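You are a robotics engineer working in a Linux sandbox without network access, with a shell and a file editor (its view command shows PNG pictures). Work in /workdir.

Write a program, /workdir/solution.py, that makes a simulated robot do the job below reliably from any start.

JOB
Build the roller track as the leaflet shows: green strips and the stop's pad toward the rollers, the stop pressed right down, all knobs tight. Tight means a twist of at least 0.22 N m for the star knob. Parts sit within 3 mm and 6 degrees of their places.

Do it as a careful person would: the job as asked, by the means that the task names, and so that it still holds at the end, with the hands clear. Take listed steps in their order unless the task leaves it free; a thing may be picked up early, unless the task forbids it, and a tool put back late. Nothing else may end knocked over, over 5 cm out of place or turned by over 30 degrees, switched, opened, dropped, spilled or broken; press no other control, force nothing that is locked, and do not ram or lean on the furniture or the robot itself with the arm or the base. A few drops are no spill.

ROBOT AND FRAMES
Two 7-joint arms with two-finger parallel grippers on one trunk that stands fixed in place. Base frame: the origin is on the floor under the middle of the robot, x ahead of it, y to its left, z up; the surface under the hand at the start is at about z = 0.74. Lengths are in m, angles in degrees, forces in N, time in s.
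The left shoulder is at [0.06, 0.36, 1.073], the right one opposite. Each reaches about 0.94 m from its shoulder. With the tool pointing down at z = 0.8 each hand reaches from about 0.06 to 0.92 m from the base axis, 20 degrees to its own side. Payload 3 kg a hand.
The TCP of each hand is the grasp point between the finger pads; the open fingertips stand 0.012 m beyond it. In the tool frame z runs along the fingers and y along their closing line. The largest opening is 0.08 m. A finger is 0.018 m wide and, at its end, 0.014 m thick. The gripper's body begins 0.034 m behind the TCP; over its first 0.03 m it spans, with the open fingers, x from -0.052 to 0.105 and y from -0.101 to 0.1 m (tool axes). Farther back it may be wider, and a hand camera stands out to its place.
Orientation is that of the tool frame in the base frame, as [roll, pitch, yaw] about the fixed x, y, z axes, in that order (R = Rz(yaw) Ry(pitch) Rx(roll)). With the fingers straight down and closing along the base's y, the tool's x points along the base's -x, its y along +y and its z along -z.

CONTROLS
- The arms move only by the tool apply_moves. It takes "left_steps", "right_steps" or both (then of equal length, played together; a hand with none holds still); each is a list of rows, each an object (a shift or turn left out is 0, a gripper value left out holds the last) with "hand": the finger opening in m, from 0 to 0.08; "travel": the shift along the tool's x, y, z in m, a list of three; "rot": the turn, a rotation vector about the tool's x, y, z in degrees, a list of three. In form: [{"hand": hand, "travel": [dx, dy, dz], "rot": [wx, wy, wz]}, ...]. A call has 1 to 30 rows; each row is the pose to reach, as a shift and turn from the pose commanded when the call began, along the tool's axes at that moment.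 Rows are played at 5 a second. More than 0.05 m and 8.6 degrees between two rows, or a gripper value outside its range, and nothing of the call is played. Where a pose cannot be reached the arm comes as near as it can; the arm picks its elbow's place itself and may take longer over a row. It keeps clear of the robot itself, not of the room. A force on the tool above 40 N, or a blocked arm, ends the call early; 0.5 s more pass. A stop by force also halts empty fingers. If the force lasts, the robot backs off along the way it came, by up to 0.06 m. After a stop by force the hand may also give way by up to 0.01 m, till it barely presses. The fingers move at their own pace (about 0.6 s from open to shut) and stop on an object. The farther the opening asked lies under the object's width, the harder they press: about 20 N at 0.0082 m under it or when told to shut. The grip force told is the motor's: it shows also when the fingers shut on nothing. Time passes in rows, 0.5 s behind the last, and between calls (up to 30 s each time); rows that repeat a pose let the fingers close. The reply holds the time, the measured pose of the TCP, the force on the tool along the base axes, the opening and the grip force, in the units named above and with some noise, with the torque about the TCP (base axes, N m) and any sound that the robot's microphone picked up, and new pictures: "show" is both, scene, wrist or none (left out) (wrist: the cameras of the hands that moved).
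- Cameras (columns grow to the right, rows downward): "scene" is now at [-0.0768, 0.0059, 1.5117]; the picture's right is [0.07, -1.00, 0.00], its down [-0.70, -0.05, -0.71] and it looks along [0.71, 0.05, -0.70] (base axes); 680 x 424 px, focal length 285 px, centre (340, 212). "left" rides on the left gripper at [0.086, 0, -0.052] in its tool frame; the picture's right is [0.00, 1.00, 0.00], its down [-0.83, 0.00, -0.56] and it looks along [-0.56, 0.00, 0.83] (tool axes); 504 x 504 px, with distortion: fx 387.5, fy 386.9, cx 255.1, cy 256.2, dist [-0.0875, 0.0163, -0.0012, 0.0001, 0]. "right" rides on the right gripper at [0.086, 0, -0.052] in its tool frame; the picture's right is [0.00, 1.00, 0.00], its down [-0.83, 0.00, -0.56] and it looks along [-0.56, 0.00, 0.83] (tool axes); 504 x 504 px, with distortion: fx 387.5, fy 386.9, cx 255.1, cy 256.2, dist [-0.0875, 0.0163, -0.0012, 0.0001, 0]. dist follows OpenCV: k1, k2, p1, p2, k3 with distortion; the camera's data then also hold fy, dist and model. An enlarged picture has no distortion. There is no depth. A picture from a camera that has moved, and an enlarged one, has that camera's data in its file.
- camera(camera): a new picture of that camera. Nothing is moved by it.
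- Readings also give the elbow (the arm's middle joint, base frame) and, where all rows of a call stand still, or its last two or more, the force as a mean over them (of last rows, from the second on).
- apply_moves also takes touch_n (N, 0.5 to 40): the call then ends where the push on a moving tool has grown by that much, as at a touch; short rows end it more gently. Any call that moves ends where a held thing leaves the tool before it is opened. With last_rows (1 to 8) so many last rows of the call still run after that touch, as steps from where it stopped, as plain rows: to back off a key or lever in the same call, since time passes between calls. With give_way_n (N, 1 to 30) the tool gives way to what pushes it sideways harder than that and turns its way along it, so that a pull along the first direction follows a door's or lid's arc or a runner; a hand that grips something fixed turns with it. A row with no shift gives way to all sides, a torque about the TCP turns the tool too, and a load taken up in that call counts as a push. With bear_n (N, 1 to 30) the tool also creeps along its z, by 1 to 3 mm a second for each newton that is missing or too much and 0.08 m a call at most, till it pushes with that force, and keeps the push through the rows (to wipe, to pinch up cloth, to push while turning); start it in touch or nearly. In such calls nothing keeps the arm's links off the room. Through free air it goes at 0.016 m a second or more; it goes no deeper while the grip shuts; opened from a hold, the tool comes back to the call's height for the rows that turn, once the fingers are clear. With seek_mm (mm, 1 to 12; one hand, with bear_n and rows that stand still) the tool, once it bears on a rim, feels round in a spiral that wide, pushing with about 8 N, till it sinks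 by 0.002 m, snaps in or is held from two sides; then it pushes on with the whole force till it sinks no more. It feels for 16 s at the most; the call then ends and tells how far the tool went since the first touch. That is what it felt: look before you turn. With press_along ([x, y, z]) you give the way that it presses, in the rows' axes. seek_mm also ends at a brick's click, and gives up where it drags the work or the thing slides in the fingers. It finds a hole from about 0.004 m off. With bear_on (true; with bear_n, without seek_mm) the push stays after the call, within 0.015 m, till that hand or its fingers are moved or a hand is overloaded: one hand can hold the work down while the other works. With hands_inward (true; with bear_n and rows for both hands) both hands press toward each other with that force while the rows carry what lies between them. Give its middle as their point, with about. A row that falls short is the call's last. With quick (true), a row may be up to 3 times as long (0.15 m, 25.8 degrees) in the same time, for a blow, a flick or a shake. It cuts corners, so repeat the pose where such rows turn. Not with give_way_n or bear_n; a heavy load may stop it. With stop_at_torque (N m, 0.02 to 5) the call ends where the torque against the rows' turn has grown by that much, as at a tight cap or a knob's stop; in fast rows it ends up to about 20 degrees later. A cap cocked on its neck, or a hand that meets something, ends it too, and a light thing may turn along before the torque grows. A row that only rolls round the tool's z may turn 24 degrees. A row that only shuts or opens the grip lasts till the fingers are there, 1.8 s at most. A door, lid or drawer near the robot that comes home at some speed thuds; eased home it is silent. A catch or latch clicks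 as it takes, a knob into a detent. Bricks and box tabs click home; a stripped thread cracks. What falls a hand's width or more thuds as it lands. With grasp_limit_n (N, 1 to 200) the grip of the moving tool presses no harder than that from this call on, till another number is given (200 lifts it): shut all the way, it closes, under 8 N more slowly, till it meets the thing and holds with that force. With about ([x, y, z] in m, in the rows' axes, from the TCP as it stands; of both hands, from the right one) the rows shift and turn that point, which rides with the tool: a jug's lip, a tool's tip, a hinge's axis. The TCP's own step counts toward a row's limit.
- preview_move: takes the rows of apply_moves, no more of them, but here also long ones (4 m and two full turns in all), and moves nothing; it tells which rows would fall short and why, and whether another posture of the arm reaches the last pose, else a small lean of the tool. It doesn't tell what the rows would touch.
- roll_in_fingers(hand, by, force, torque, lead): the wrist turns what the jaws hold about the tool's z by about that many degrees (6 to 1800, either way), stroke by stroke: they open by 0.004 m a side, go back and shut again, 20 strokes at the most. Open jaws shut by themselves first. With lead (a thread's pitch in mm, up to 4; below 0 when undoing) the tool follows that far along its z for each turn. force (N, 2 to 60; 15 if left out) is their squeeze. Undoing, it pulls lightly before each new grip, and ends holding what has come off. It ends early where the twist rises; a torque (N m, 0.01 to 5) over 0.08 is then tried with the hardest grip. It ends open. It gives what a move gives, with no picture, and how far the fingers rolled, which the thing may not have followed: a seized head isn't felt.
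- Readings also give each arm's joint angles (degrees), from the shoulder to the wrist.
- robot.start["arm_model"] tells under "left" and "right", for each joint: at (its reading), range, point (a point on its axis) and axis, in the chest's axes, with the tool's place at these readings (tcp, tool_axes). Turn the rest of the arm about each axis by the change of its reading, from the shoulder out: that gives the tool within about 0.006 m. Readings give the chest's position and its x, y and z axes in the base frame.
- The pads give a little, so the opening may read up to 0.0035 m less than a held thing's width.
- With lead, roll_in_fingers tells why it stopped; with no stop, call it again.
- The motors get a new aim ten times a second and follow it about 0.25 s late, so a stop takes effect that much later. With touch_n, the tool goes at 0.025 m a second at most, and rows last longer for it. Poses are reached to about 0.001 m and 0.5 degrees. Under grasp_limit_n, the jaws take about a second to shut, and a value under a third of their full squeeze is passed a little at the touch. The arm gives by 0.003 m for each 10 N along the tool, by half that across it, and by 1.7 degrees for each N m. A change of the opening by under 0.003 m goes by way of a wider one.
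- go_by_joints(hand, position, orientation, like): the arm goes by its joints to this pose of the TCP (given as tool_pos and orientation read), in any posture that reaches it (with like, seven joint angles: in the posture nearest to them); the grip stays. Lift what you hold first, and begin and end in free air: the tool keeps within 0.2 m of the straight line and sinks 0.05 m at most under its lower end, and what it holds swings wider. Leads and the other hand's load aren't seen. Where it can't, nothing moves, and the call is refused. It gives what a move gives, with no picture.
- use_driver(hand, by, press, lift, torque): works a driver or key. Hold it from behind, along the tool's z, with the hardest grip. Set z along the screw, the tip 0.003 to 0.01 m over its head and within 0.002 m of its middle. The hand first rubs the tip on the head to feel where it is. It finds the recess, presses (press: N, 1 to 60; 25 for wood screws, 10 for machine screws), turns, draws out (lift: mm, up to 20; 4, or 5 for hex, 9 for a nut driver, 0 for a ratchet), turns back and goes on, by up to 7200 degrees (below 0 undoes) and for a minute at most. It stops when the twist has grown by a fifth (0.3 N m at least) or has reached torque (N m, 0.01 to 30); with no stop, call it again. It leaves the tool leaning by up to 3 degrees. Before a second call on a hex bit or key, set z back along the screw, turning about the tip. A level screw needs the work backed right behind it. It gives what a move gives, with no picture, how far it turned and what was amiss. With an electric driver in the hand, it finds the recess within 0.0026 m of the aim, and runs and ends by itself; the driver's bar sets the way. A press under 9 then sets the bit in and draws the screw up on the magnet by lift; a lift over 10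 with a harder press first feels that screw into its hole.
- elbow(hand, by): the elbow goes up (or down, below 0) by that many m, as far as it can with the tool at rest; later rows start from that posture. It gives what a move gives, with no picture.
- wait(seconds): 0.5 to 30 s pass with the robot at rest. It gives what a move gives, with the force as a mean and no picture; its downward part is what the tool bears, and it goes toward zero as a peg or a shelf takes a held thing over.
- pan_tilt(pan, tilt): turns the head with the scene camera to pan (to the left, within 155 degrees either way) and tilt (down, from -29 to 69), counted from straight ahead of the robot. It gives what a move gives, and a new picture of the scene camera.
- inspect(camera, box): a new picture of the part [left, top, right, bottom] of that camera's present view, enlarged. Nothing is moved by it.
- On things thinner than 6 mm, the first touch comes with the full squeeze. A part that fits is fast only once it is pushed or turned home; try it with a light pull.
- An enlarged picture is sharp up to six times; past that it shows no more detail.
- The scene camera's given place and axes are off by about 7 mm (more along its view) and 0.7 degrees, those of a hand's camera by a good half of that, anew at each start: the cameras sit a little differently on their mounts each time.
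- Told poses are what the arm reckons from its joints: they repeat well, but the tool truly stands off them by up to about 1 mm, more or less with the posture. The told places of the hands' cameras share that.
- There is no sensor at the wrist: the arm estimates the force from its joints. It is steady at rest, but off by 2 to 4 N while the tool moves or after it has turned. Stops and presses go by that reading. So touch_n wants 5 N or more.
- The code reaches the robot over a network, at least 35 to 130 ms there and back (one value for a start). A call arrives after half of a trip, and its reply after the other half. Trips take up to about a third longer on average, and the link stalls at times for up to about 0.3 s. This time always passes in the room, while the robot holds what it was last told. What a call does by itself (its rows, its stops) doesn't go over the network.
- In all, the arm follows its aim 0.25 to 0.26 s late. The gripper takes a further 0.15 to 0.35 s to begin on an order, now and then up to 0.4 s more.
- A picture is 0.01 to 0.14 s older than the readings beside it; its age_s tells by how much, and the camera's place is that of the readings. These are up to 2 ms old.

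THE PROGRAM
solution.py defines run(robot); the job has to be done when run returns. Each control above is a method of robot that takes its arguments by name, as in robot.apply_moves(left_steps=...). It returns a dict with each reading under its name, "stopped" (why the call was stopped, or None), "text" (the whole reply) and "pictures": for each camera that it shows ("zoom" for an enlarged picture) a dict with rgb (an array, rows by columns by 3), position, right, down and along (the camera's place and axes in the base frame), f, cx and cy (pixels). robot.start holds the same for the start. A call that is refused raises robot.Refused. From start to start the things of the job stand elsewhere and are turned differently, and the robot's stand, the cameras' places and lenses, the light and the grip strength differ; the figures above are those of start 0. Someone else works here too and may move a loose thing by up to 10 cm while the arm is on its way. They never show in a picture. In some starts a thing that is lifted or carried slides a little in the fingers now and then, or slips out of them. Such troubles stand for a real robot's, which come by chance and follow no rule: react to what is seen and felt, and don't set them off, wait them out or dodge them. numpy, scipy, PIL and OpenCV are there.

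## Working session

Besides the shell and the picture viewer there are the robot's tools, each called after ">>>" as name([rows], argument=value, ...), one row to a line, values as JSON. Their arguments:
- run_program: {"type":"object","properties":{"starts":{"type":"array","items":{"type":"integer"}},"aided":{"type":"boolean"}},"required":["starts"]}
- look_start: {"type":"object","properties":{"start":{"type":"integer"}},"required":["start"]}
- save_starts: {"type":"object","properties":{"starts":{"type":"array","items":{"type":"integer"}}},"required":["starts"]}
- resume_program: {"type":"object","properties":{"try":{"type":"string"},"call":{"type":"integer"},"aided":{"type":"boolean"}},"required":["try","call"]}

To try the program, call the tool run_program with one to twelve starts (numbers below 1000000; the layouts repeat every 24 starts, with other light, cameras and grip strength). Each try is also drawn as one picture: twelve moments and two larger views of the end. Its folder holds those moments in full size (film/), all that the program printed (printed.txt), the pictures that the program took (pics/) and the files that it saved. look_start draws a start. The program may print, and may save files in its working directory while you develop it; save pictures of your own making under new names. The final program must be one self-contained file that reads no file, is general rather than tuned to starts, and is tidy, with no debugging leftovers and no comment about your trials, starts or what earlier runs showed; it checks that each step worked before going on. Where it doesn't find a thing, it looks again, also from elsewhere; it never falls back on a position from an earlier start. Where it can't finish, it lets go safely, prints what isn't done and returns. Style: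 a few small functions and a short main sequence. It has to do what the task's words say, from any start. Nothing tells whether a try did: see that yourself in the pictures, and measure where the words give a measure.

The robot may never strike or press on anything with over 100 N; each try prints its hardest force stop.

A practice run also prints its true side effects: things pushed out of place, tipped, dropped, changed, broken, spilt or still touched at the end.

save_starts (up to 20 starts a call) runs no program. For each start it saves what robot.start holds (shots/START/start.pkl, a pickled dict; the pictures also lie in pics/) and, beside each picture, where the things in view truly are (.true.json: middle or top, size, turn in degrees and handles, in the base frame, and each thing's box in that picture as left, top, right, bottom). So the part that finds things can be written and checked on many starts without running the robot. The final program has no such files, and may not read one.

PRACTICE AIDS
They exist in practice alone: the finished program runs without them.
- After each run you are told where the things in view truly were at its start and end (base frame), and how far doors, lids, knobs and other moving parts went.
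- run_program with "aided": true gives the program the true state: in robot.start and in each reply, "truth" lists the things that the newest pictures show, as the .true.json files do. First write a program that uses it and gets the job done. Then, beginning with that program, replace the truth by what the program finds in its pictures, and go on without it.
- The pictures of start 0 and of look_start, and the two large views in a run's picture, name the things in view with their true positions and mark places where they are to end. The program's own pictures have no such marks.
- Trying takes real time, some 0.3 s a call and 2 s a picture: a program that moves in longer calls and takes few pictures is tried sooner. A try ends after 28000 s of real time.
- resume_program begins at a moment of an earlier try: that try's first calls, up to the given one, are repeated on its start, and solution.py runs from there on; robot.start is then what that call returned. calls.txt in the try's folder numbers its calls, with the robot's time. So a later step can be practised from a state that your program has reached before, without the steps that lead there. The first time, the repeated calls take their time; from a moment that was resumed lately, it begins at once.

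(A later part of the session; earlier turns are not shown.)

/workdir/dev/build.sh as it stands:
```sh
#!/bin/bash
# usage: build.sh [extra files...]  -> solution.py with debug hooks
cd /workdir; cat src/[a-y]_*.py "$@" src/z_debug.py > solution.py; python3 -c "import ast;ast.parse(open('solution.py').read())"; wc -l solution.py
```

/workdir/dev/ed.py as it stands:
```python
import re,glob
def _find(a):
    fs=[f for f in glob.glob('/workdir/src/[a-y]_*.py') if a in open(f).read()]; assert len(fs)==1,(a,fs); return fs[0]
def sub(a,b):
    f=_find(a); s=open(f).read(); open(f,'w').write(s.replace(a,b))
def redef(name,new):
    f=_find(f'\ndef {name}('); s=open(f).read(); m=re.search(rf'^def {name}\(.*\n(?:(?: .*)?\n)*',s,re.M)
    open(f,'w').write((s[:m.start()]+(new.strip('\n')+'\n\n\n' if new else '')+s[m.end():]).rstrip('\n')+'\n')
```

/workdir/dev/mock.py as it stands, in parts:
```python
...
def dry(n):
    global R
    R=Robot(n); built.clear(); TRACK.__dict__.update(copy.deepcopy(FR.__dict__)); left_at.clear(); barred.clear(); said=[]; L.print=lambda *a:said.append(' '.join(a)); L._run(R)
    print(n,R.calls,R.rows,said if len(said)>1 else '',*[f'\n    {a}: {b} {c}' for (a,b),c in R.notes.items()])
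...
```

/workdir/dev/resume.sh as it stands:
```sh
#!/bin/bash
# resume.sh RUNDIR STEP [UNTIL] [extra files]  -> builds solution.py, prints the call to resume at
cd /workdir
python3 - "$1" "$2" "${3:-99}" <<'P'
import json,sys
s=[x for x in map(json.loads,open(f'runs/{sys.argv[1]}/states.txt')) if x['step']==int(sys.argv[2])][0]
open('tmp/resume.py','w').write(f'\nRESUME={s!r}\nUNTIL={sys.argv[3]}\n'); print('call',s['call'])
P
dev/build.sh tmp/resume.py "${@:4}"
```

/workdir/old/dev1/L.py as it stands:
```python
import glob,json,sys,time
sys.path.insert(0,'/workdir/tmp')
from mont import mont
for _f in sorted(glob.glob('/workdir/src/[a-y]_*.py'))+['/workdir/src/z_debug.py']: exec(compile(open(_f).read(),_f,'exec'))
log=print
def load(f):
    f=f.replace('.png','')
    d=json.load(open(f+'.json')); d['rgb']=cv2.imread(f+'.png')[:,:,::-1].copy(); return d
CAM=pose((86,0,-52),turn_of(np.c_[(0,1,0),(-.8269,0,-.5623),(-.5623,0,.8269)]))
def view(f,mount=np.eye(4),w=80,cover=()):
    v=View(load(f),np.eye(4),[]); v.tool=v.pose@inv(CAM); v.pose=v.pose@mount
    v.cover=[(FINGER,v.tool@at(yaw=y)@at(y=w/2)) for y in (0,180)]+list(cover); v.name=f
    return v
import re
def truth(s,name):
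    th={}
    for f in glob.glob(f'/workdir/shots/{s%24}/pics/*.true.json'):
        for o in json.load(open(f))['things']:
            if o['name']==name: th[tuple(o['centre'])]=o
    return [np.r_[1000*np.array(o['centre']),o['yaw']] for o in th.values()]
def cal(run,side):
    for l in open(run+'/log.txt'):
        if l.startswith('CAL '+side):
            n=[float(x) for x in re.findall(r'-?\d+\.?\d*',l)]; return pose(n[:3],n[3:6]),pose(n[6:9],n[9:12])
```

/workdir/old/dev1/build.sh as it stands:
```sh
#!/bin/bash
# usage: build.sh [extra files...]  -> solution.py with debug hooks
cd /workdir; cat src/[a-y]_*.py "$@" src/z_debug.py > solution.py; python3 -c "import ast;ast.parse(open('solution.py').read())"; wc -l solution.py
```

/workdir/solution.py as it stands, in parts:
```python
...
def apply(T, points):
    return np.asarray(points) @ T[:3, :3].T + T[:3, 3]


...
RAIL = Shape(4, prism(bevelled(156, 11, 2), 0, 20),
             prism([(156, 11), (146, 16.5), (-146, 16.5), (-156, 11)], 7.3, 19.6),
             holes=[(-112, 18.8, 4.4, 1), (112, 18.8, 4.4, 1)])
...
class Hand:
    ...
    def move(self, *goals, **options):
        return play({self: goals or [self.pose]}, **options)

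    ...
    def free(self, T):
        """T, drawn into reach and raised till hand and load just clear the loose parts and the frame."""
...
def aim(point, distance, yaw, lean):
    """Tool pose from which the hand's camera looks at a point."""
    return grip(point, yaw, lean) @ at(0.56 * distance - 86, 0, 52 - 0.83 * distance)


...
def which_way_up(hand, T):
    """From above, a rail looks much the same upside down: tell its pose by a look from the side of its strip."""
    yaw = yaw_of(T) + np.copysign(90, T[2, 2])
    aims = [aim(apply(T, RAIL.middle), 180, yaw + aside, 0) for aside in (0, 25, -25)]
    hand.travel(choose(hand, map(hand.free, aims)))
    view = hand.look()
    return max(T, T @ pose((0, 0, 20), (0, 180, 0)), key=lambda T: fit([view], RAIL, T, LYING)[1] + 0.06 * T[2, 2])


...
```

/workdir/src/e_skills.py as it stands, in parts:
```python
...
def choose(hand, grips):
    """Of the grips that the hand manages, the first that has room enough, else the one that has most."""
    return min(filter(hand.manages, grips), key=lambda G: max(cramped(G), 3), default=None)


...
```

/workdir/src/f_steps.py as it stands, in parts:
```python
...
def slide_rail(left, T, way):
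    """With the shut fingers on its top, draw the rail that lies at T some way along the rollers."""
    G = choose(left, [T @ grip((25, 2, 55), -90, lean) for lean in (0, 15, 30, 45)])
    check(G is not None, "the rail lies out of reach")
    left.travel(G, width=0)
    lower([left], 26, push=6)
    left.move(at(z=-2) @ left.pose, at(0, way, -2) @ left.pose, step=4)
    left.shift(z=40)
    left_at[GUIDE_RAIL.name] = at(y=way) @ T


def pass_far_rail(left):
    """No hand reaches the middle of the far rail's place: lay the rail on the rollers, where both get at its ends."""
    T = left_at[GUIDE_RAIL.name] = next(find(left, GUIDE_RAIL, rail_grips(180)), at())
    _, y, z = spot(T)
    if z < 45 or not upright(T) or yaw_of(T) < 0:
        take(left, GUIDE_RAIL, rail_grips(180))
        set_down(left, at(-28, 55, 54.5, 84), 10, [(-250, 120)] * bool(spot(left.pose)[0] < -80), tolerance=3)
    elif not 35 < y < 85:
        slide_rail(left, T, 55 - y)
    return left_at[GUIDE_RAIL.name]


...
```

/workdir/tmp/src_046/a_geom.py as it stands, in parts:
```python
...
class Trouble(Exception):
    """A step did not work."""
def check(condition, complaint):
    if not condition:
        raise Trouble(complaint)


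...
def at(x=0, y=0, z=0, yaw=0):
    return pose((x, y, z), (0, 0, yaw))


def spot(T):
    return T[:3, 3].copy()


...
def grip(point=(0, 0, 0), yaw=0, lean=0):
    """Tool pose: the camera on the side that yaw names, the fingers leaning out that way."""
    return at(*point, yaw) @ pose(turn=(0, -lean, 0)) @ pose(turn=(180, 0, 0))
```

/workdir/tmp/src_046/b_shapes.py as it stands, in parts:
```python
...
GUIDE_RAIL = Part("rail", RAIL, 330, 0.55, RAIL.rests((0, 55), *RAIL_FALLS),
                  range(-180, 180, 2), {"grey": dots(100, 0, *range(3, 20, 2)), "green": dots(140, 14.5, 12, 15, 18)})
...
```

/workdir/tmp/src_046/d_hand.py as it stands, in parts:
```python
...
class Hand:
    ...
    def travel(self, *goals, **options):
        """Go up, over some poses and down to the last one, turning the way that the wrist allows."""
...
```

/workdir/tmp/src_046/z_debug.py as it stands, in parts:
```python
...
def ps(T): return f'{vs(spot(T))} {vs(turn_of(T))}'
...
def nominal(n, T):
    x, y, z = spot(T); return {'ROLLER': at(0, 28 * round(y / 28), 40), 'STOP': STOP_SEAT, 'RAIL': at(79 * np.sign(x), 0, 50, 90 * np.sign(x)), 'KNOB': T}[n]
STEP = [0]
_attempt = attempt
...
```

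```bash
cd /workdir/dev; export OMP_NUM_THREADS=1; cat > t56.py <<'E'
import mock
from mock import *
for P in (at(-36,10,55,89),at(60,-3,55,89),at(-58,0,55,90),at(-30,130,55,80),at(55,120,55,92),at(20,20,55,105),at(58,60,55,90),at(0,40,55,65)):
    def hook(R):
        if R.n==11:
            p=max((p for p in R.parts if p[0] is GUIDE_RAIL),key=lambda p:p[1][1,3]); p[1]=P
        if R.n==12: raise Trouble('x')
    HOOK[:]=[hook]; print(ps(P)); dry(0)
E
time python3 t56.py; cd ..; dev/resume.sh 046_start128 11 12
```

```text
[-36.0 10.0 55.0] [0.0 0.0 89.0]
0 129 968 
[60.0 -3.0 55.0] [0.0 0.0 89.0]
0 127 915  
    11 fit_far_rail: right body-stop [47 -74 84]-1
[-58.0 0.0 55.0] [0.0 0.0 90.0]
0 129 978 
[-30.0 130.0 55.0] [0.0 0.0 80.0]
0 127 959 
[55.0 120.0 55.0] [0.0 0.0 92.0]
0 127 920  
    11 fit_far_rail: left reach [52 126 82]2 
    11 fit_far_rail: right body-stop [49 -74 84]2
[20.0 20.0 55.0] [0.0 0.0 105.0]
0 129 929  
    11 fit_far_rail: right body-stop [43 -72 84]15
[58.0 60.0 55.0] [0.0 0.0 90.0]
0 123 855  
    11 fit_far_rail: right body-stop [47 -67 84]-0
[0.0 40.0 55.0] [0.0 0.0 65.0]
0 124 893 
call 188
1201 solution.py
real	0m33.750s
user	0m32.862s
sys	0m0.668s
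```

```bash
cd /workdir/dev; export OMP_NUM_THREADS=1; python3 - <<'E'
from ed import *
sub('''    G = choose(left, [T @ grip((25, 2, 55), -90, lean) for lean in (0, 15, 30, 45)])
    check(G is not None, "the rail lies out of reach")
    left.travel(G, width=0)
''','''    left.travel(T @ grip((15, 2, 55), -90, 22 + spot(T)[0] / 3), width=0)
''')
sub('''    _, y, z = spot(T)
    if z < 45''','''    x, y, z = spot(T)
    if z < 45''')
sub('''    elif not 35 < y < 85:
        slide_rail(left, T, 55 - y)''','''    elif not 72 + min(x, 0) < y < 95:  # the right gripper needs room beside the stop
        slide_rail(left, T, 80 - y)''')
E
sed -i 's/at(0,40,55,65))/at(0,40,55,65),at(60,73,55,90),at(-20,53,55,92),at(-45,28,55,90))/' t56.py; time python3 t56.py; cd ..; dev/resume.sh 046_start128 11 12
```

```text
[-36.0 10.0 55.0] [0.0 0.0 89.0]
0 129 979 
[60.0 -3.0 55.0] [0.0 0.0 89.0]
0 128 929 
[-58.0 0.0 55.0] [0.0 0.0 90.0]
0 129 989 
[-30.0 130.0 55.0] [0.0 0.0 80.0]
0 127 958 
[55.0 120.0 55.0] [0.0 0.0 92.0]
0 128 927 
[20.0 20.0 55.0] [0.0 0.0 105.0]
0 129 944 
[58.0 60.0 55.0] [0.0 0.0 90.0]
0 128 916 
[0.0 40.0 55.0] [0.0 0.0 65.0]
0 128 957 
[60.0 73.0 55.0] [0.0 0.0 90.0]
0 123 861 
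[-20.0 53.0 55.0] [0.0 0.0 92.0]
0 123 865  
    11 fit_far_rail: right body-stop [-26 -76 84]2
[-45.0 28.0 55.0] [0.0 0.0 90.0]
0 125 906 
call 188
1199 solution.py
real	0m38.227s
user	0m37.608s
sys	0m0.584s
```

```bash
cd /workdir/dev; python3 - <<'E'
from ed import *
sub('not 72 + min(x, 0) < y < 95','not np.interp(x, (-30, -15), (35, 72)) < y < 95')
E
cd ..; dev/resume.sh 046_start128 11 12
```

```text
call 188
1199 solution.py
```

>>> resume_program(try="046_start128", call=297)

```text
start 128: the program ran to its end; ended at 829 s after 95 calls; force stops 0; side effects: none; picture: runs/047_start128/film.png
truly, at the start (base frame, m): steel roller middle [0.752, 0.363, 0.76], turned -93.0 degrees; steel roller middle [0.745, 0.247, 0.76], turned -93.0 degrees; steel roller middle [0.736, -0.248, 0.76], turned -91.0 degrees; steel roller middle [0.735, -0.306, 0.76], turned -91.0 degrees; brake roller middle [0.748, 0.305, 0.76], turned -93.0 degrees; steel roller middle [0.734, -0.364, 0.76], turned -91.0 degrees; guide rail middle [0.633, 0.183, 0.75], turned -91.0 degrees; guide rail middle [0.59, -0.202, 0.75], turned -90.0 degrees; star knob middle [0.563, -0.431, 0.751], turned -99.0 degrees; star knob middle [0.686, -0.457, 0.751], turned -107.0 degrees; star knob middle [0.766, -0.488, 0.751], turned -112.0 degrees; star knob middle [0.864, -0.33, 0.751], turned -103.0 degrees; end stop middle [0.657, 0.447, 0.766], turned -79.0 degrees; roller cradle middle [0.748, 0.305, 0.749], turned -93.0 degrees; roller cradle middle [0.735, -0.306, 0.749], turned -91.0 degrees
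truly, at the end (base frame, m): steel roller middle [0.827, 0.096, 0.78], turned -90.0 degrees; steel roller middle [0.828, 0.152, 0.78], turned -90.0 degrees; steel roller middle [0.828, -0.128, 0.78], turned -90.0 degrees; steel roller middle [0.828, -0.016, 0.78], turned -90.0 degrees; brake roller middle [0.828, -0.072, 0.78], turned 90.0 degrees; steel roller middle [0.827, 0.04, 0.78], turned -90.0 degrees; guide rail middle [0.903, 0.012, 0.8], turned 90.0 degrees; guide rail middle [0.59, -0.202, 0.75], turned -90.0 degrees; star knob middle [0.563, -0.431, 0.751], turned -99.0 degrees; star knob middle [0.686, -0.457, 0.751], turned -107.0 degrees; star knob middle [0.766, -0.488, 0.751], turned -112.0 degrees; star knob middle [0.864, -0.33, 0.751], turned -103.0 degrees; end stop middle [0.827, -0.174, 0.802], turned -90.0 degrees; roller cradle middle [0.735, -0.307, 0.749], turned -91.0 degrees; roller cradle middle [0.748, 0.307, 0.749], turned -93.0 degrees
fit_far_rail: the rail isn't seen where it should be
Not done: fit_near_rail, pass_knob, start_knob, tighten_knob
```

```bash
cd /workdir; dev/lb 047_start128 0 999 | cut -c1-140 | awk 'NR>8' | head -95
```

```text
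 seen 0196_l rail [59.9 -3 55.1]89:0.87
 #197 l 673.7 [-30.1 -3.1 291.7] -0.2 45.3 F [-0.8 -0.8 0.3] w 79.7 0.1
 seen 0198_l rail [60 -2.8 54.5]89:0.91
 #199 l 685.3 [-31 31.4 156.8] 179.3 0.2 F [-0.2 -0.5 4.4] w 79.7 0.1
 way up 0200_l up+1:0.81 up-1:0.40 kept
 #201 l 692.8 [57.5 12.2 109.3] -1 42 F [0.5 2.4 -0.7] w 0 20.6
 #202 l 696.2 [58.5 12.4 89.6] -1 41.9 F [-1 -2.2 2.9] w 0 20.8 TOUCH
 #203 l 697.8 [58.5 12.2 89.6] -1 42 F [-1.6 0.5 -1.6] w 0 20.2 TOUCH
 #204 l 702.9 [57.8 94 89.8] -0.8 42.1 F [-0.7 -2.2 2.4] w 0 20.2
 #205 l 703.8 [58.1 94.6 127.3] -1 42 F [0.9 1.2 -2] w 0 20.5
 #206 l 705.4 [58 94.1 200.8] -1.3 42.1 F [0.7 -0.4 -2.5] w 80.1 0.1
 #207 l 707.2 [51.9 241.4 213.7] -1.1 31.8 F [0.6 0 -2.8] w 80.1 0.2
 #208 r 709.7 [46.3 -80.2 214.4] -0.8 31.8 F [-2.3 -0.4 2] w 80.1 0
 #209 l 710.9 [52.2 210.7 154.4] -1.1 31.7 F [-0.1 0.2 -1.7] w 80.1 0
 #209 r 710.9 [47.2 -50.8 153.3] -1.2 32.1 F [-2.1 0.3 0] w 80.1 0
TROUBLE 211 the rail isn't seen where it should be
  m 0210_l RAIL n80 d [1.5 -5 0.4] [-0.1 -0.2 0] at [61.5 75 54.9] [-0.2 -0.1 89] q 0.25 F[0.5 0.2 0]0.71 F[-0.4 0.5 0.2]0.68
 #212 l 716.5 [52.2 210.7 154.7] -1.1 31.7 F [0.6 0 -1] w 80.1 0.1
 #213 l 718.1 [54 225 212] -1.1 31.7 F [0.7 1 -1.1] w 80.1 0.1
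 #214 r 719.1 [47.1 -50.7 153.7] -1.2 32.1 F [-2.5 0.7 0.8] w 80.1 0.1
 #215 r 720.7 [48.9 -65.2 211.4] -1.2 32.1 F [-2.8 2.9 0.6] w 80.1 0
 #216 l 723.4 [-200.6 400.1 260] 90 0.2 F [-0.3 -1.3 -0.3] w 80.1 0
 #217 r 726 [-200.3 -400.5 260] -90.1 0.3 F [-0.4 0.3 1.2] w 80.1 0.1
 #218 l 730.9 [52.5 80.5 308.4] 0.3 25.2 F [-1 1.5 -2.7] w 80.1 0.1
 seen 0219_l rail [60.2 35.6 54.6]89:0.88 [50.3 55.3 0.1]89:0.44
 #220 l 741.8 [-20.9 61.2 156.7] 178.9 0.2 F [0.6 -0.3 2.6] w 80.1 0.1
 way up 0221_l up+1:0.95 up-1:0.42 kept
 #222 l 749.2 [58.8 51.5 109.6] -0.7 42 F [-0.5 -0.7 -0.8] w 0 20.6
 #223 l 752.5 [58.5 50.8 89.6] -0.7 42 F [-0.3 1.3 3.7] w 0 20.5 TOUCH
 #224 l 753.9 [58.7 51.5 89.7] -0.7 42 F [-0.7 0.7 1.6] w 0 20.6 TOUCH
 #225 l 757.1 [58.5 94.3 89.6] -0.7 42.2 F [1.2 -2.1 3.5] w 0 20.4
 #226 l 757.9 [58.5 97.2 125.8] -0.7 41.9 F [-2 1.3 -0.2] w 0 20.5
 #227 l 759.1 [57.9 95 201.9] -0.8 42.1 F [-0.2 0.6 0.7] w 79.6 0.1
 #228 l 761.7 [52.2 241.3 213.9] -1.2 32 F [0.6 -0.1 1.7] w 79.6 0
 #229 r 764.2 [46.6 -80.7 214.4] -1 31.5 F [-1 0.7 -0.2] w 80.1 0
 #230 l 766.2 [52.4 210.9 154.1] -0.9 31.8 F [2.4 1 0.7] w 79.6 0
 #230 r 766.2 [47.9 -50.3 153.9] -1.2 32.4 F [-1.5 0.7 0.3] w 80.1 0
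  m 0231_l RAIL n2 d [0.1 -2.4 0.3] [0 0 0.6] at [60.3 77.6 54.9] [0 0 89.6] q 0.83 F[0.6 0.2 -0.4]0.70 F[-0.2 0.6 0]0.73
 #233 l 768.4 [50.8 206.3 114.3] -0.1 32.1 F [-0.7 1.6 0.9] w 79.6 0.1
 #233 r 768.4 [48.5 -51.2 114.4] -0.5 31.7 F [0.6 0.4 2] w 80.1 0.1
 #234 l 770.2 [50.5 206.6 83.9] -0.1 32.1 F [0.7 -1.2 -1.7] w 79.6 0
 #234 r 770.2 [48.7 -51.5 84.9] 0 31.8 F [-1 -1.1 1.1] w 80.1 0
 #235 l 773.2 [51.5 196.9 84.9] -0.3 31.4 F [-0.9 11.6 -2.4] w 80.1 1.2
 #235 r 773.2 [51.3 -41.6 83.6] -0.9 31.6 F [-4.1 -12.9 -2.1] w 80.1 0.5
 #236 l 779.9 [68.3 113.3 120.9] 0.2 31.7 F [-0.7 2.2 -0.9] w 80.1 1.6
 #236 r 779.9 [71.1 -119.2 115.3] -0.2 31.6 F [-2.3 -12.5 -2.6] w 80.1 0.4
 #237 l 780.7 [67.7 112.4 121.1] 0.2 31.7 F [-1 0.9 0] w 80.1 1.5
 #237 r 780.7 [71.1 -119.1 115.3] -0.1 31.5 F [-2.6 -12.4 -2.2] w 80.1 0.2
  m 0238_l RAIL n50 d [6.6 -0.3 -7.8] [-1.6 2.1 0.2] at [85.6 -0.3 80.2] [0.3 2.9 90.2] q 0.39 F[0.1 0.1 0]0.56 F[-0.2 0.1 0.2]0.52
 #240 l 785.4 [61.4 111.5 119.5] 0.2 31.8 F [2.2 -0.5 -0.7] w 79.6 0.1
 #240 r 785.4 [64.5 -119 114.4] -0.3 31.6 F [-2.4 -11.4 -0.2] w 80.1 0.1
  m 0241_l RAIL n2 d [-0.6 1.2 -0.8] [-0.3 6.9 -1.1] at [78.4 -0.2 78.3] [5.3 8.7 88.8] q 0.80 F[0.2 0.2 0.4]0.82 F[0 0.3 0.3]0.66
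 #243 l 787.8 [60.3 111.2 120.5] 0.2 31.8 F [-0.4 -1.7 -1.8] w 79.6 0
 #243 r 787.8 [66 -118.8 113.8] -0.3 31.5 F [-3.3 -12.6 -0.8] w 80.1 0.8
  m 0244_l RAIL n2 d [0.5 1.1 -2.5] [0.3 2.1 0.1] at [77.8 0.6 76.8] [7.1 10.2 88.9] q 0.76 F[0.2 0.4 0.5]0.82 F[0 0.4 0.3]0.56
 #246 l 790 [60.2 110.9 122] 0.2 31.8 F [0.2 -2 -1.1] w 79.6 0
 #246 r 790 [68 -118.7 114.3] -0.2 31.5 F [-3.7 -11.9 -1.7] w 80.1 0.1
  m 0247_l RAIL n2 d [-1.5 0.8 -1.3] [0.5 6.9 0] at [76.2 1.2 77] [12.9 15.2 88.6] q 0.74 F[0.2 0.2 0.3]0.86 F[0 0.4 0.2]0.67
 #249 l 792.4 [62 109.3 120.5] 0.2 31.8 F [-0.2 -2.4 -1.2] w 79.6 0.1
 #249 r 792.4 [71.5 -119 115.1] -0.2 31.6 F [-3 -10.1 -2.2] w 80.1 0.4
  m 0250_l RAIL n2 d [-0.3 1.5 1.9] [-0.2 -0.1 0.8] at [77.7 1.1 77.4] [12.6 15.4 89.3] q 0.76 F[0.1 0.2 0.2]0.84 F[-0.1 0.5 0.3]0.52
 #252 l 795 [64.5 108.5 120.9] 0.2 31.8 F [-0.5 -0.8 0.4] w 79.6 0.1
 #252 r 795 [71.9 -119.2 115.6] -0.1 31.6 F [-2.7 -9 -2.1] w 80.1 0
  m 0253_l RAIL n2 d [-2.1 0.5 -0.1] [-0.3 -0.6 0.1] at [78.1 0.8 77.7] [11.9 15.1 89.5] q 0.72 F[0 0.3 0.1]0.84 F[-0.1 0.6 0.1]0.60
 #255 l 797.4 [66.3 107.6 121.4] 0.2 31.7 F [0.4 -0.5 0.1] w 79.7 0.2
 #255 r 797.4 [72 -119.3 115.1] -0.1 31.6 F [-2.4 -8 -2.1] w 80.1 0.1
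 #256 l 799.4 [65.9 108.4 113.5] -0.2 31.8 F [0.1 -2.3 -0.1] w 79.6 0
 #256 r 799.4 [72.6 -119.1 111] -0.1 31.7 F [-3.8 -8.5 2.6] w 80.1 0
  m 0257_l RAIL n2 d [-2.7 -1.4 1.6] [-1.7 -3.2 0.9] at [76.5 -0.6 71.4] [8 13.7 90] q 0.61 F[-0.3 0.3 0.1]0.77 F[-0.1 0.3 0]0.53
  m 0259_l RAIL n2 d [3.7 0.4 2.1] [0.5 -8.8 0.4] at [80.1 -0.2 73.6] [1.4 6.4 90.6] q 0.86 F[-0.1 0.2 0.1]0.75 F[-0.1 0.3 0.2]0.46
 #261 l 803.3 [66.9 107.7 121] -0.2 31.9 F [-0.5 -0.2 0.3] w 79.6 0
 #261 r 803.3 [69.8 -119.2 109.2] -0.2 31.5 F [-3.6 -8.6 -2.3] w 80.1 0.2
  m 0262_l RAIL n2 d [-1.5 0.8 -7.6] [0.3 -3.3 -0.5] at [79.7 -0.1 73.5] [-1 3.5 90.1] q 0.81 F[0.1 0.2 0.3]0.82 F[-0.1 0.2 0]0.60
 #264 l 805.8 [66.9 107.5 120.8] -0.2 31.9 F [-0.3 -1.7 -1.2] w 79.6 0.1
 #264 r 805.8 [68.6 -119.2 112.1] -0.2 31.5 F [-2.7 -8.3 -3.6] w 80.1 0.3
  m 0265_l RAIL n2 d [-0.5 0 1] [-0.6 0.4 -0.2] at [79.2 -0.2 74.3] [-1.2 4.2 89.9] q 0.87 F[0.2 0.1 0.4]0.87 F[0 0.6 -0.1]0.56
 #267 l 808 [67 108.5 120.9] -0.2 32 F [-0.3 -0.9 -0.6] w 79.6 0
 #267 r 808 [67.9 -119.2 113.6] -0.2 31.6 F [-2.6 -7.3 -2.6] w 80.1 0.1
  m 0268_l RAIL n2 d [-0.5 -0.9 0.3] [-0.2 0.7 -0.2] at [78.6 -0.3 74.8] [-0.8 5 89.7] q 0.86 F[-0.1 0.2 0.2]0.85 F[0.1 0.3 0.1]0.53
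 #270 l 810.1 [67 108.5 120.9] -0.2 31.9 F [-0.5 -0.9 -1.5] w 79.6 0
 #270 r 810.1 [69.1 -119.2 113.1] -0.2 31.5 F [-3.4 -7.7 -1.7] w 80.1 0.6
  m 0271_l RAIL n2 d [0.5 -0.1 0] [0 0.2 0.2] at [79.2 -0.2 74.6] [-0.6 5.1 90] q 0.86 F[-0.1 0.2 0.2]0.82 F[-0.1 0.3 0]0.55
 #273 l 813.4 [66.8 108.1 113.4] -0.2 31.9 F [1.7 0.4 -0.1] w 79.7 0.3
 #273 r 813.4 [69.1 -119.5 105.6] -0.2 31.6 F [-2.7 -8.4 -1.6] w 80.1 0.3
  m 0274_l RAIL n2 d [0.3 0.6 4.1] [1.5 -0.4 -0.1] at [79.3 -0.1 71.2] [0.2 3.7 90] q 0.83 F[-0.2 0.2 0.4]0.73 F[0.1 0.4 0]0.59
 #276 l 816.9 [66.7 108 97.1] -0.2 31.9 F [0.6 0.3 -0.2] w 79.7 0.1
 #276 r 816.9 [69.1 -119.7 90.6] -0.2 31.6 F [-1.7 -10.8 2.2] w 80.1 0.1
 #277 l 820.8 [46.5 126.5 146.3] -0.2 32 F [0.5 -1.9 -1.5] w 79.6 0.1
 #277 r 820.8 [48 -131.5 138.8] -0.1 31.9 F [-1.2 -0.9 -1] w 80.1 0.1
  m 0278_l RAIL n2 d [0.2 0.1 -0.6] [0.1 0.2 -0.1] at [79.2 0.1 49.4] [0.3 0.1 89.9] q 0.62 F[-0.1 0 0]0.77 F[-0.1 0 0.7]0.71
 #280 l 822.8 [46 126.5 199.5] -0.2 31.8 F [-1.1 -1.9 -1.8] w 79.6 0.1
 #281 l 825.4 [-200.4 399.9 260.2] 89.9 0.2 F [-0.8 -1.4 1.5] w 79.6 0.1
 #282 r 826.4 [47.6 -132.1 200.1] -0.1 31.7 F [1.6 -0.1 -1.2] w 80.1 0.1
 #283 r 829.2 [-200 -400.3 259.7] -89.9 0.1 F [0.2 -1 -1.5] w 80.1 0
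END 283 21:33:08
```

```bash
cd /workdir; cat dev/pm; dev/lbQ 047_start128 228 237 | cut -c1-170; dev/lbQ 046_start124 202 208 | cut -c1-170; ls runs/047_start128/film; python3 - <<'E'
import cv2,numpy as np
ims=[cv2.imread(f'/workdir/runs/047_start128/o_{n}.jpg') for n in ('0231_l','0232_r','0238_l','0239_r')]
cv2.imwrite('/workdir/tmp/m.jpg',np.vstack([np.hstack(ims[:2]),np.hstack(ims[2:])]))
E
```

```text
#!/usr/bin/env python3
# montage of raw pictures: pm cols scale RUN:call ...
import sys,glob,os,cv2,numpy as np,json
cols,sc=int(sys.argv[1]),float(sys.argv[2]); ims=[]
for a in sys.argv[3:]:
    r,c,*box=a.split(':'); d=glob.glob(f'/workdir/runs/{r.replace("_","_start")}')[0]
    names=[json.loads(l)[0] for l in open(d+'/views.txt')]
    pics=[f for f in sorted(glob.glob(d+'/pics/*.png'),key=lambda f:int(os.path.basename(f).split('_')[0])) if not os.path.basename(f).startswith('000')]
    o=c.endswith('o'); c=int(c.rstrip('o')); i=int(np.argmin([abs(int(n[:4])-c) for n in names]))
    im=cv2.imread(f'{d}/o_{names[i]}.jpg' if o else pics[i-len(names)])
    if box: x,y,h=(np.array(box[0].split(','),float)*len(im)/504).astype(int); im=im[max(y-h,0):y+h,max(x-h,0):x+h]
    im=cv2.resize(im,(int(504*sc),)*2,interpolation=cv2.INTER_CUBIC); cv2.putText(im,a,(3,14),0,.45,(0,255,255),1); ims.append(im)
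ims+=[0*ims[0]]*(-len(ims)%cols)
cv2.imwrite('/workdir/tmp/m.jpg',np.vstack([np.hstack(ims[i:i+cols]) for i in range(0,len(ims),cols)]))
 #228 l 761.7 [52.2 241.3 213.9] -1.2 32 F [0.6 -0.1 1.7] M [-0.16 0.09 -0.11] w 79.6 0 q [-15 50 29 78 -10 28 -179]
 #229 r 764.2 [46.6 -80.7 214.4] -1 31.5 F [-1 0.7 -0.2] M [-0.27 -0.36 0.07] w 80.1 0 q [12 55 10 64 -2 32 -165]
 #230 l 766.2 [52.4 210.9 154.1] -0.9 31.8 F [2.4 1 0.7] M [-0.35 0.13 -0.22] w 79.6 0 q [-11 56 27 76 -12 24 -176]
 #230 r 766.2 [47.9 -50.3 153.9] -1.2 32.4 F [-1.5 0.7 0.3] M [-0.34 -0.20 0.07] w 80.1 0 q [15 63 10 57 -4 28 -163]
  m 0231_l RAIL n2 d [0.1 -2.4 0.3] [0 0 0.6] at [60.3 77.6 54.9] [0 0 89.6] q 0.83 F[0.6 0.2 -0.4]0.70 F[-0.2 0.6 0]0.73
 #233 l 768.4 [50.8 206.3 114.3] -0.1 32.1 F [-0.7 1.6 0.9] M [-0.43 -0.08 0.11] w 79.6 0.1 q [-9 59 24 75 -13 20 -174]
 #233 r 768.4 [48.5 -51.2 114.4] -0.5 31.7 F [0.6 0.4 2] M [-0.28 0.22 -0.04] w 80.1 0.1 q [15 68 10 54 -4 27 -163]
 #234 l 770.2 [50.5 206.6 83.9] -0.1 32.1 F [0.7 -1.2 -1.7] M [0.16 0.00 -0.19] w 79.6 0 q [-9 63 24 74 -14 18 -175]
 #234 r 770.2 [48.7 -51.5 84.9] 0 31.8 F [-1 -1.1 1.1] M [0.31 -0.18 0.28] w 80.1 0 q [15 72 11 51 -5 26 -164]
 #235 l 773.2 [51.5 196.9 84.9] -0.3 31.4 F [-0.9 11.6 -2.4] M [0.60 -0.05 0.14] w 80.1 1.2 q [-7 63 23 72 -14 19 -173]
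 #235 r 773.2 [51.3 -41.6 83.6] -0.9 31.6 F [-4.1 -12.9 -2.1] M [-0.27 -0.60 -0.34] w 80.1 0.5 q [17 75 9 45 -5 29 -162]
 #236 l 779.9 [68.3 113.3 120.9] 0.2 31.7 F [-0.7 2.2 -0.9] M [0.48 -0.05 -0.07] w 80.1 1.6 q [2 66 22 59 -15 27 -166]
 #236 r 779.9 [71.1 -119.2 115.3] -0.2 31.6 F [-2.3 -12.5 -2.6] M [-0.24 -0.29 -0.16] w 80.1 0.4 q [9 69 14 53 -5 29 -169]
 #237 l 780.7 [67.7 112.4 121.1] 0.2 31.7 F [-1 0.9 0] M [0.56 0.16 -0.06] w 80.1 1.5 q [2 66 22 59 -15 27 -166]
 #237 r 780.7 [71.1 -119.1 115.3] -0.1 31.5 F [-2.6 -12.4 -2.2] M [-0.12 -0.32 -0.18] w 80.1 0.2 q [9 69 13 53 -5 29 -169]
  m 0202_l RAIL n2 d [0.5 0.6 0.9] [0 0 0.1] at [-28.1 55.8 55] [-0.1 -0.2 84.2] q 0.90 F[-0.2 -0.3 -0.2]0.63 F[0 -0.1 -0.2]0.69
 #204 l 389.9 [-25.2 185.4 113.9] -5.7 32.2 F [11.3 8.3 -1] M [-1.01 0.82 -0.56] w 79.9 0.1 q [-8 47 23 97 5 11 -191]
 #204 r 389.9 [-51.8 -71.3 114.2] -5.5 31.7 F [-3 -3 -1.2] M [0.28 -0.35 -0.15] w 80 0 q [15 47 8 94 -13 8 -147]
 #205 l 391.7 [-25.6 185 83.6] -5.8 32.2 F [-1.2 0.4 -0.2] M [-0.10 -0.11 0.08] w 79.9 0.1 q [-8 51 22 96 4 9 -191]
 #205 r 391.7 [-52.1 -70.9 85] -5.5 31.7 F [2.4 1.5 -1] M [0.09 0.02 -0.11] w 80 0 q [16 51 7 92 -14 6 -147]
 #206 l 394.6 [-25.7 177.2 84.4] -5.2 31.8 F [0.6 15.2 -1.6] M [0.39 -0.23 0.20] w 80.1 0.3 q [-5 50 20 96 4 8 -188]
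 #206 r 394.6 [-48.5 -62.6 83.9] -6.1 31.7 F [-0.2 -15.6 1.5] M [-0.15 0.26 -0.16] w 80.1 0.4 q [18 52 5 90 -14 7 -145]
 #207 l 401.2 [32.5 141.8 117.3] -1.9 31.1 F [-1.1 14.1 -2.4] M [0.28 -0.23 0.30] w 80.1 0.9 q [3 56 14 77 1 19 -178]
 #207 r 401.2 [25.5 -98.4 115.8] -2.5 31.6 F [0.8 -15 -1.2] M [-0.13 0.12 -0.20] w 80.1 0.3 q [8 58 14 73 -11 19 -159]
 #208 l 404.6 [68.3 119.8 116.2] 0.1 31.4 F [-1.4 14.5 -0.6] M [0.49 -0.02 0.31] w 80.1 0.7 q [8 65 11 60 -1 26 -173]
 #208 r 404.6 [71.3 -120.3 114.9] -0.6 31.8 F [0.9 -15.8 -0.3] M [-0.34 -0.02 -0.21] w 80.1 0.1 q [6 69 17 54 -10 28 -167]
00_0s.png
01_25s.png
02_69s.png
03_93s.png
04_137s.png
05_172s.png
06_248s.png
07_312s.png
08_444s.png
09_555s.png
10_749s.png
11_829s.png
```

View /workdir/tmp/m.jpg

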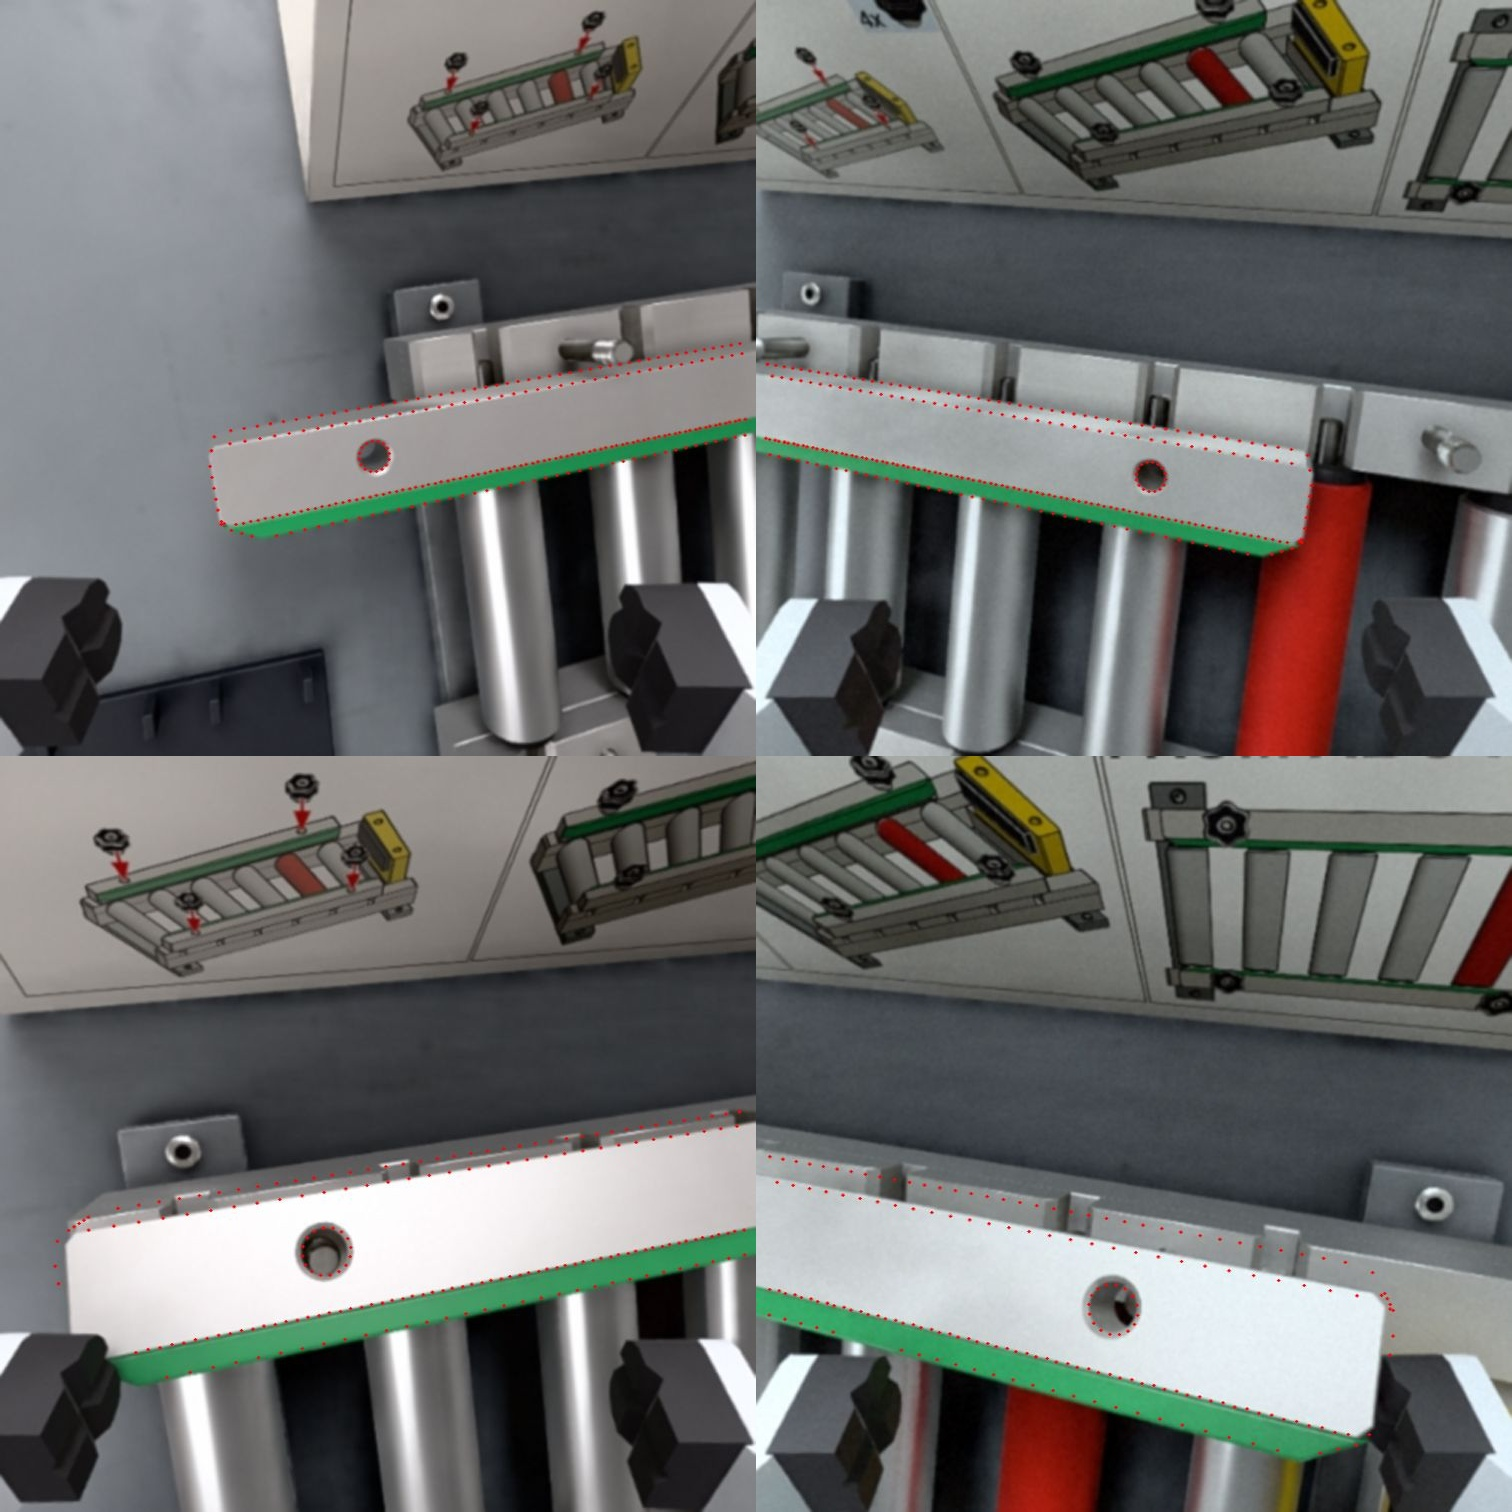

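```bash
cd /workdir/dev; export OMP_NUM_THREADS=1; python3 - <<'E'
from ed import *
sub('left.move(at(z=-2) @ left.pose, at(0, way, -2) @ left.pose, step=4)','left.move(at(z=-4) @ left.pose, at(0, way, -4) @ left.pose, step=4)')
sub('''    aims = [aim(apply(T, RAIL.middle), 180, yaw + aside, 0) for aside in (0, 25, -25)]
    hand.travel(choose(hand, map(hand.free, aims)))
''','''    G = choose(hand, [hand.free(aim(apply(T, RAIL.middle), 180, yaw + aside, 0)) for aside in (0, 25, -25)])
    check(G is not None, "the rail lies out of reach")
    hand.travel(G)
''')
E
python3 mock.py 0 5 11 17; python3 t56.py | grep -v '^\[' ; cd ..; cat src/[a-y]_*.py > solution.py; rm -rf tmp/src_048; cp -r src tmp/src_048; cp solution.py tmp/final_048.py; python3 -m pyflakes solution.py 2>&1 | head; awk 'length>120' solution.py | wc -l; wc -l solution.py; grep -nE 'open\(|imwrite|truth|pickle|DEBUG|import ' solution.py; time python3 -c "import solution; print(solution.run)"; rm -rf __pycache__
```

```text
0 250 1876 
5 250 1862 
11 250 1854 
17 250 1880 
0 129 980 
0 128 930 
0 129 990 
0 127 959 
0 128 928 
0 129 944 
0 128 916 
0 128 958 
0 123 861 
0 127 927 
0 129 976 
python3.13: No module named pyflakes
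0
1087 solution.py
7:from collections import namedtuple
8:from contextlib import suppress
9:from itertools import product
11:import cv2
12:import numpy as np
13:from numpy.linalg import inv, norm
14:from scipy.spatial import ConvexHull
15:from scipy.spatial.transform import Rotation
<function run at 0x7f4bf8e46fc0>
real	0m0.461s
user	0m0.418s
sys	0m0.040s
```

```bash
cd /workdir; cmp solution.py tmp/final_048.py && echo same; cat src/[a-y]_*.py | cmp - solution.py && echo built; ls runs | tail -4
```

```text
same
built
046_start129
046_start130
046_start131
047_start128
```

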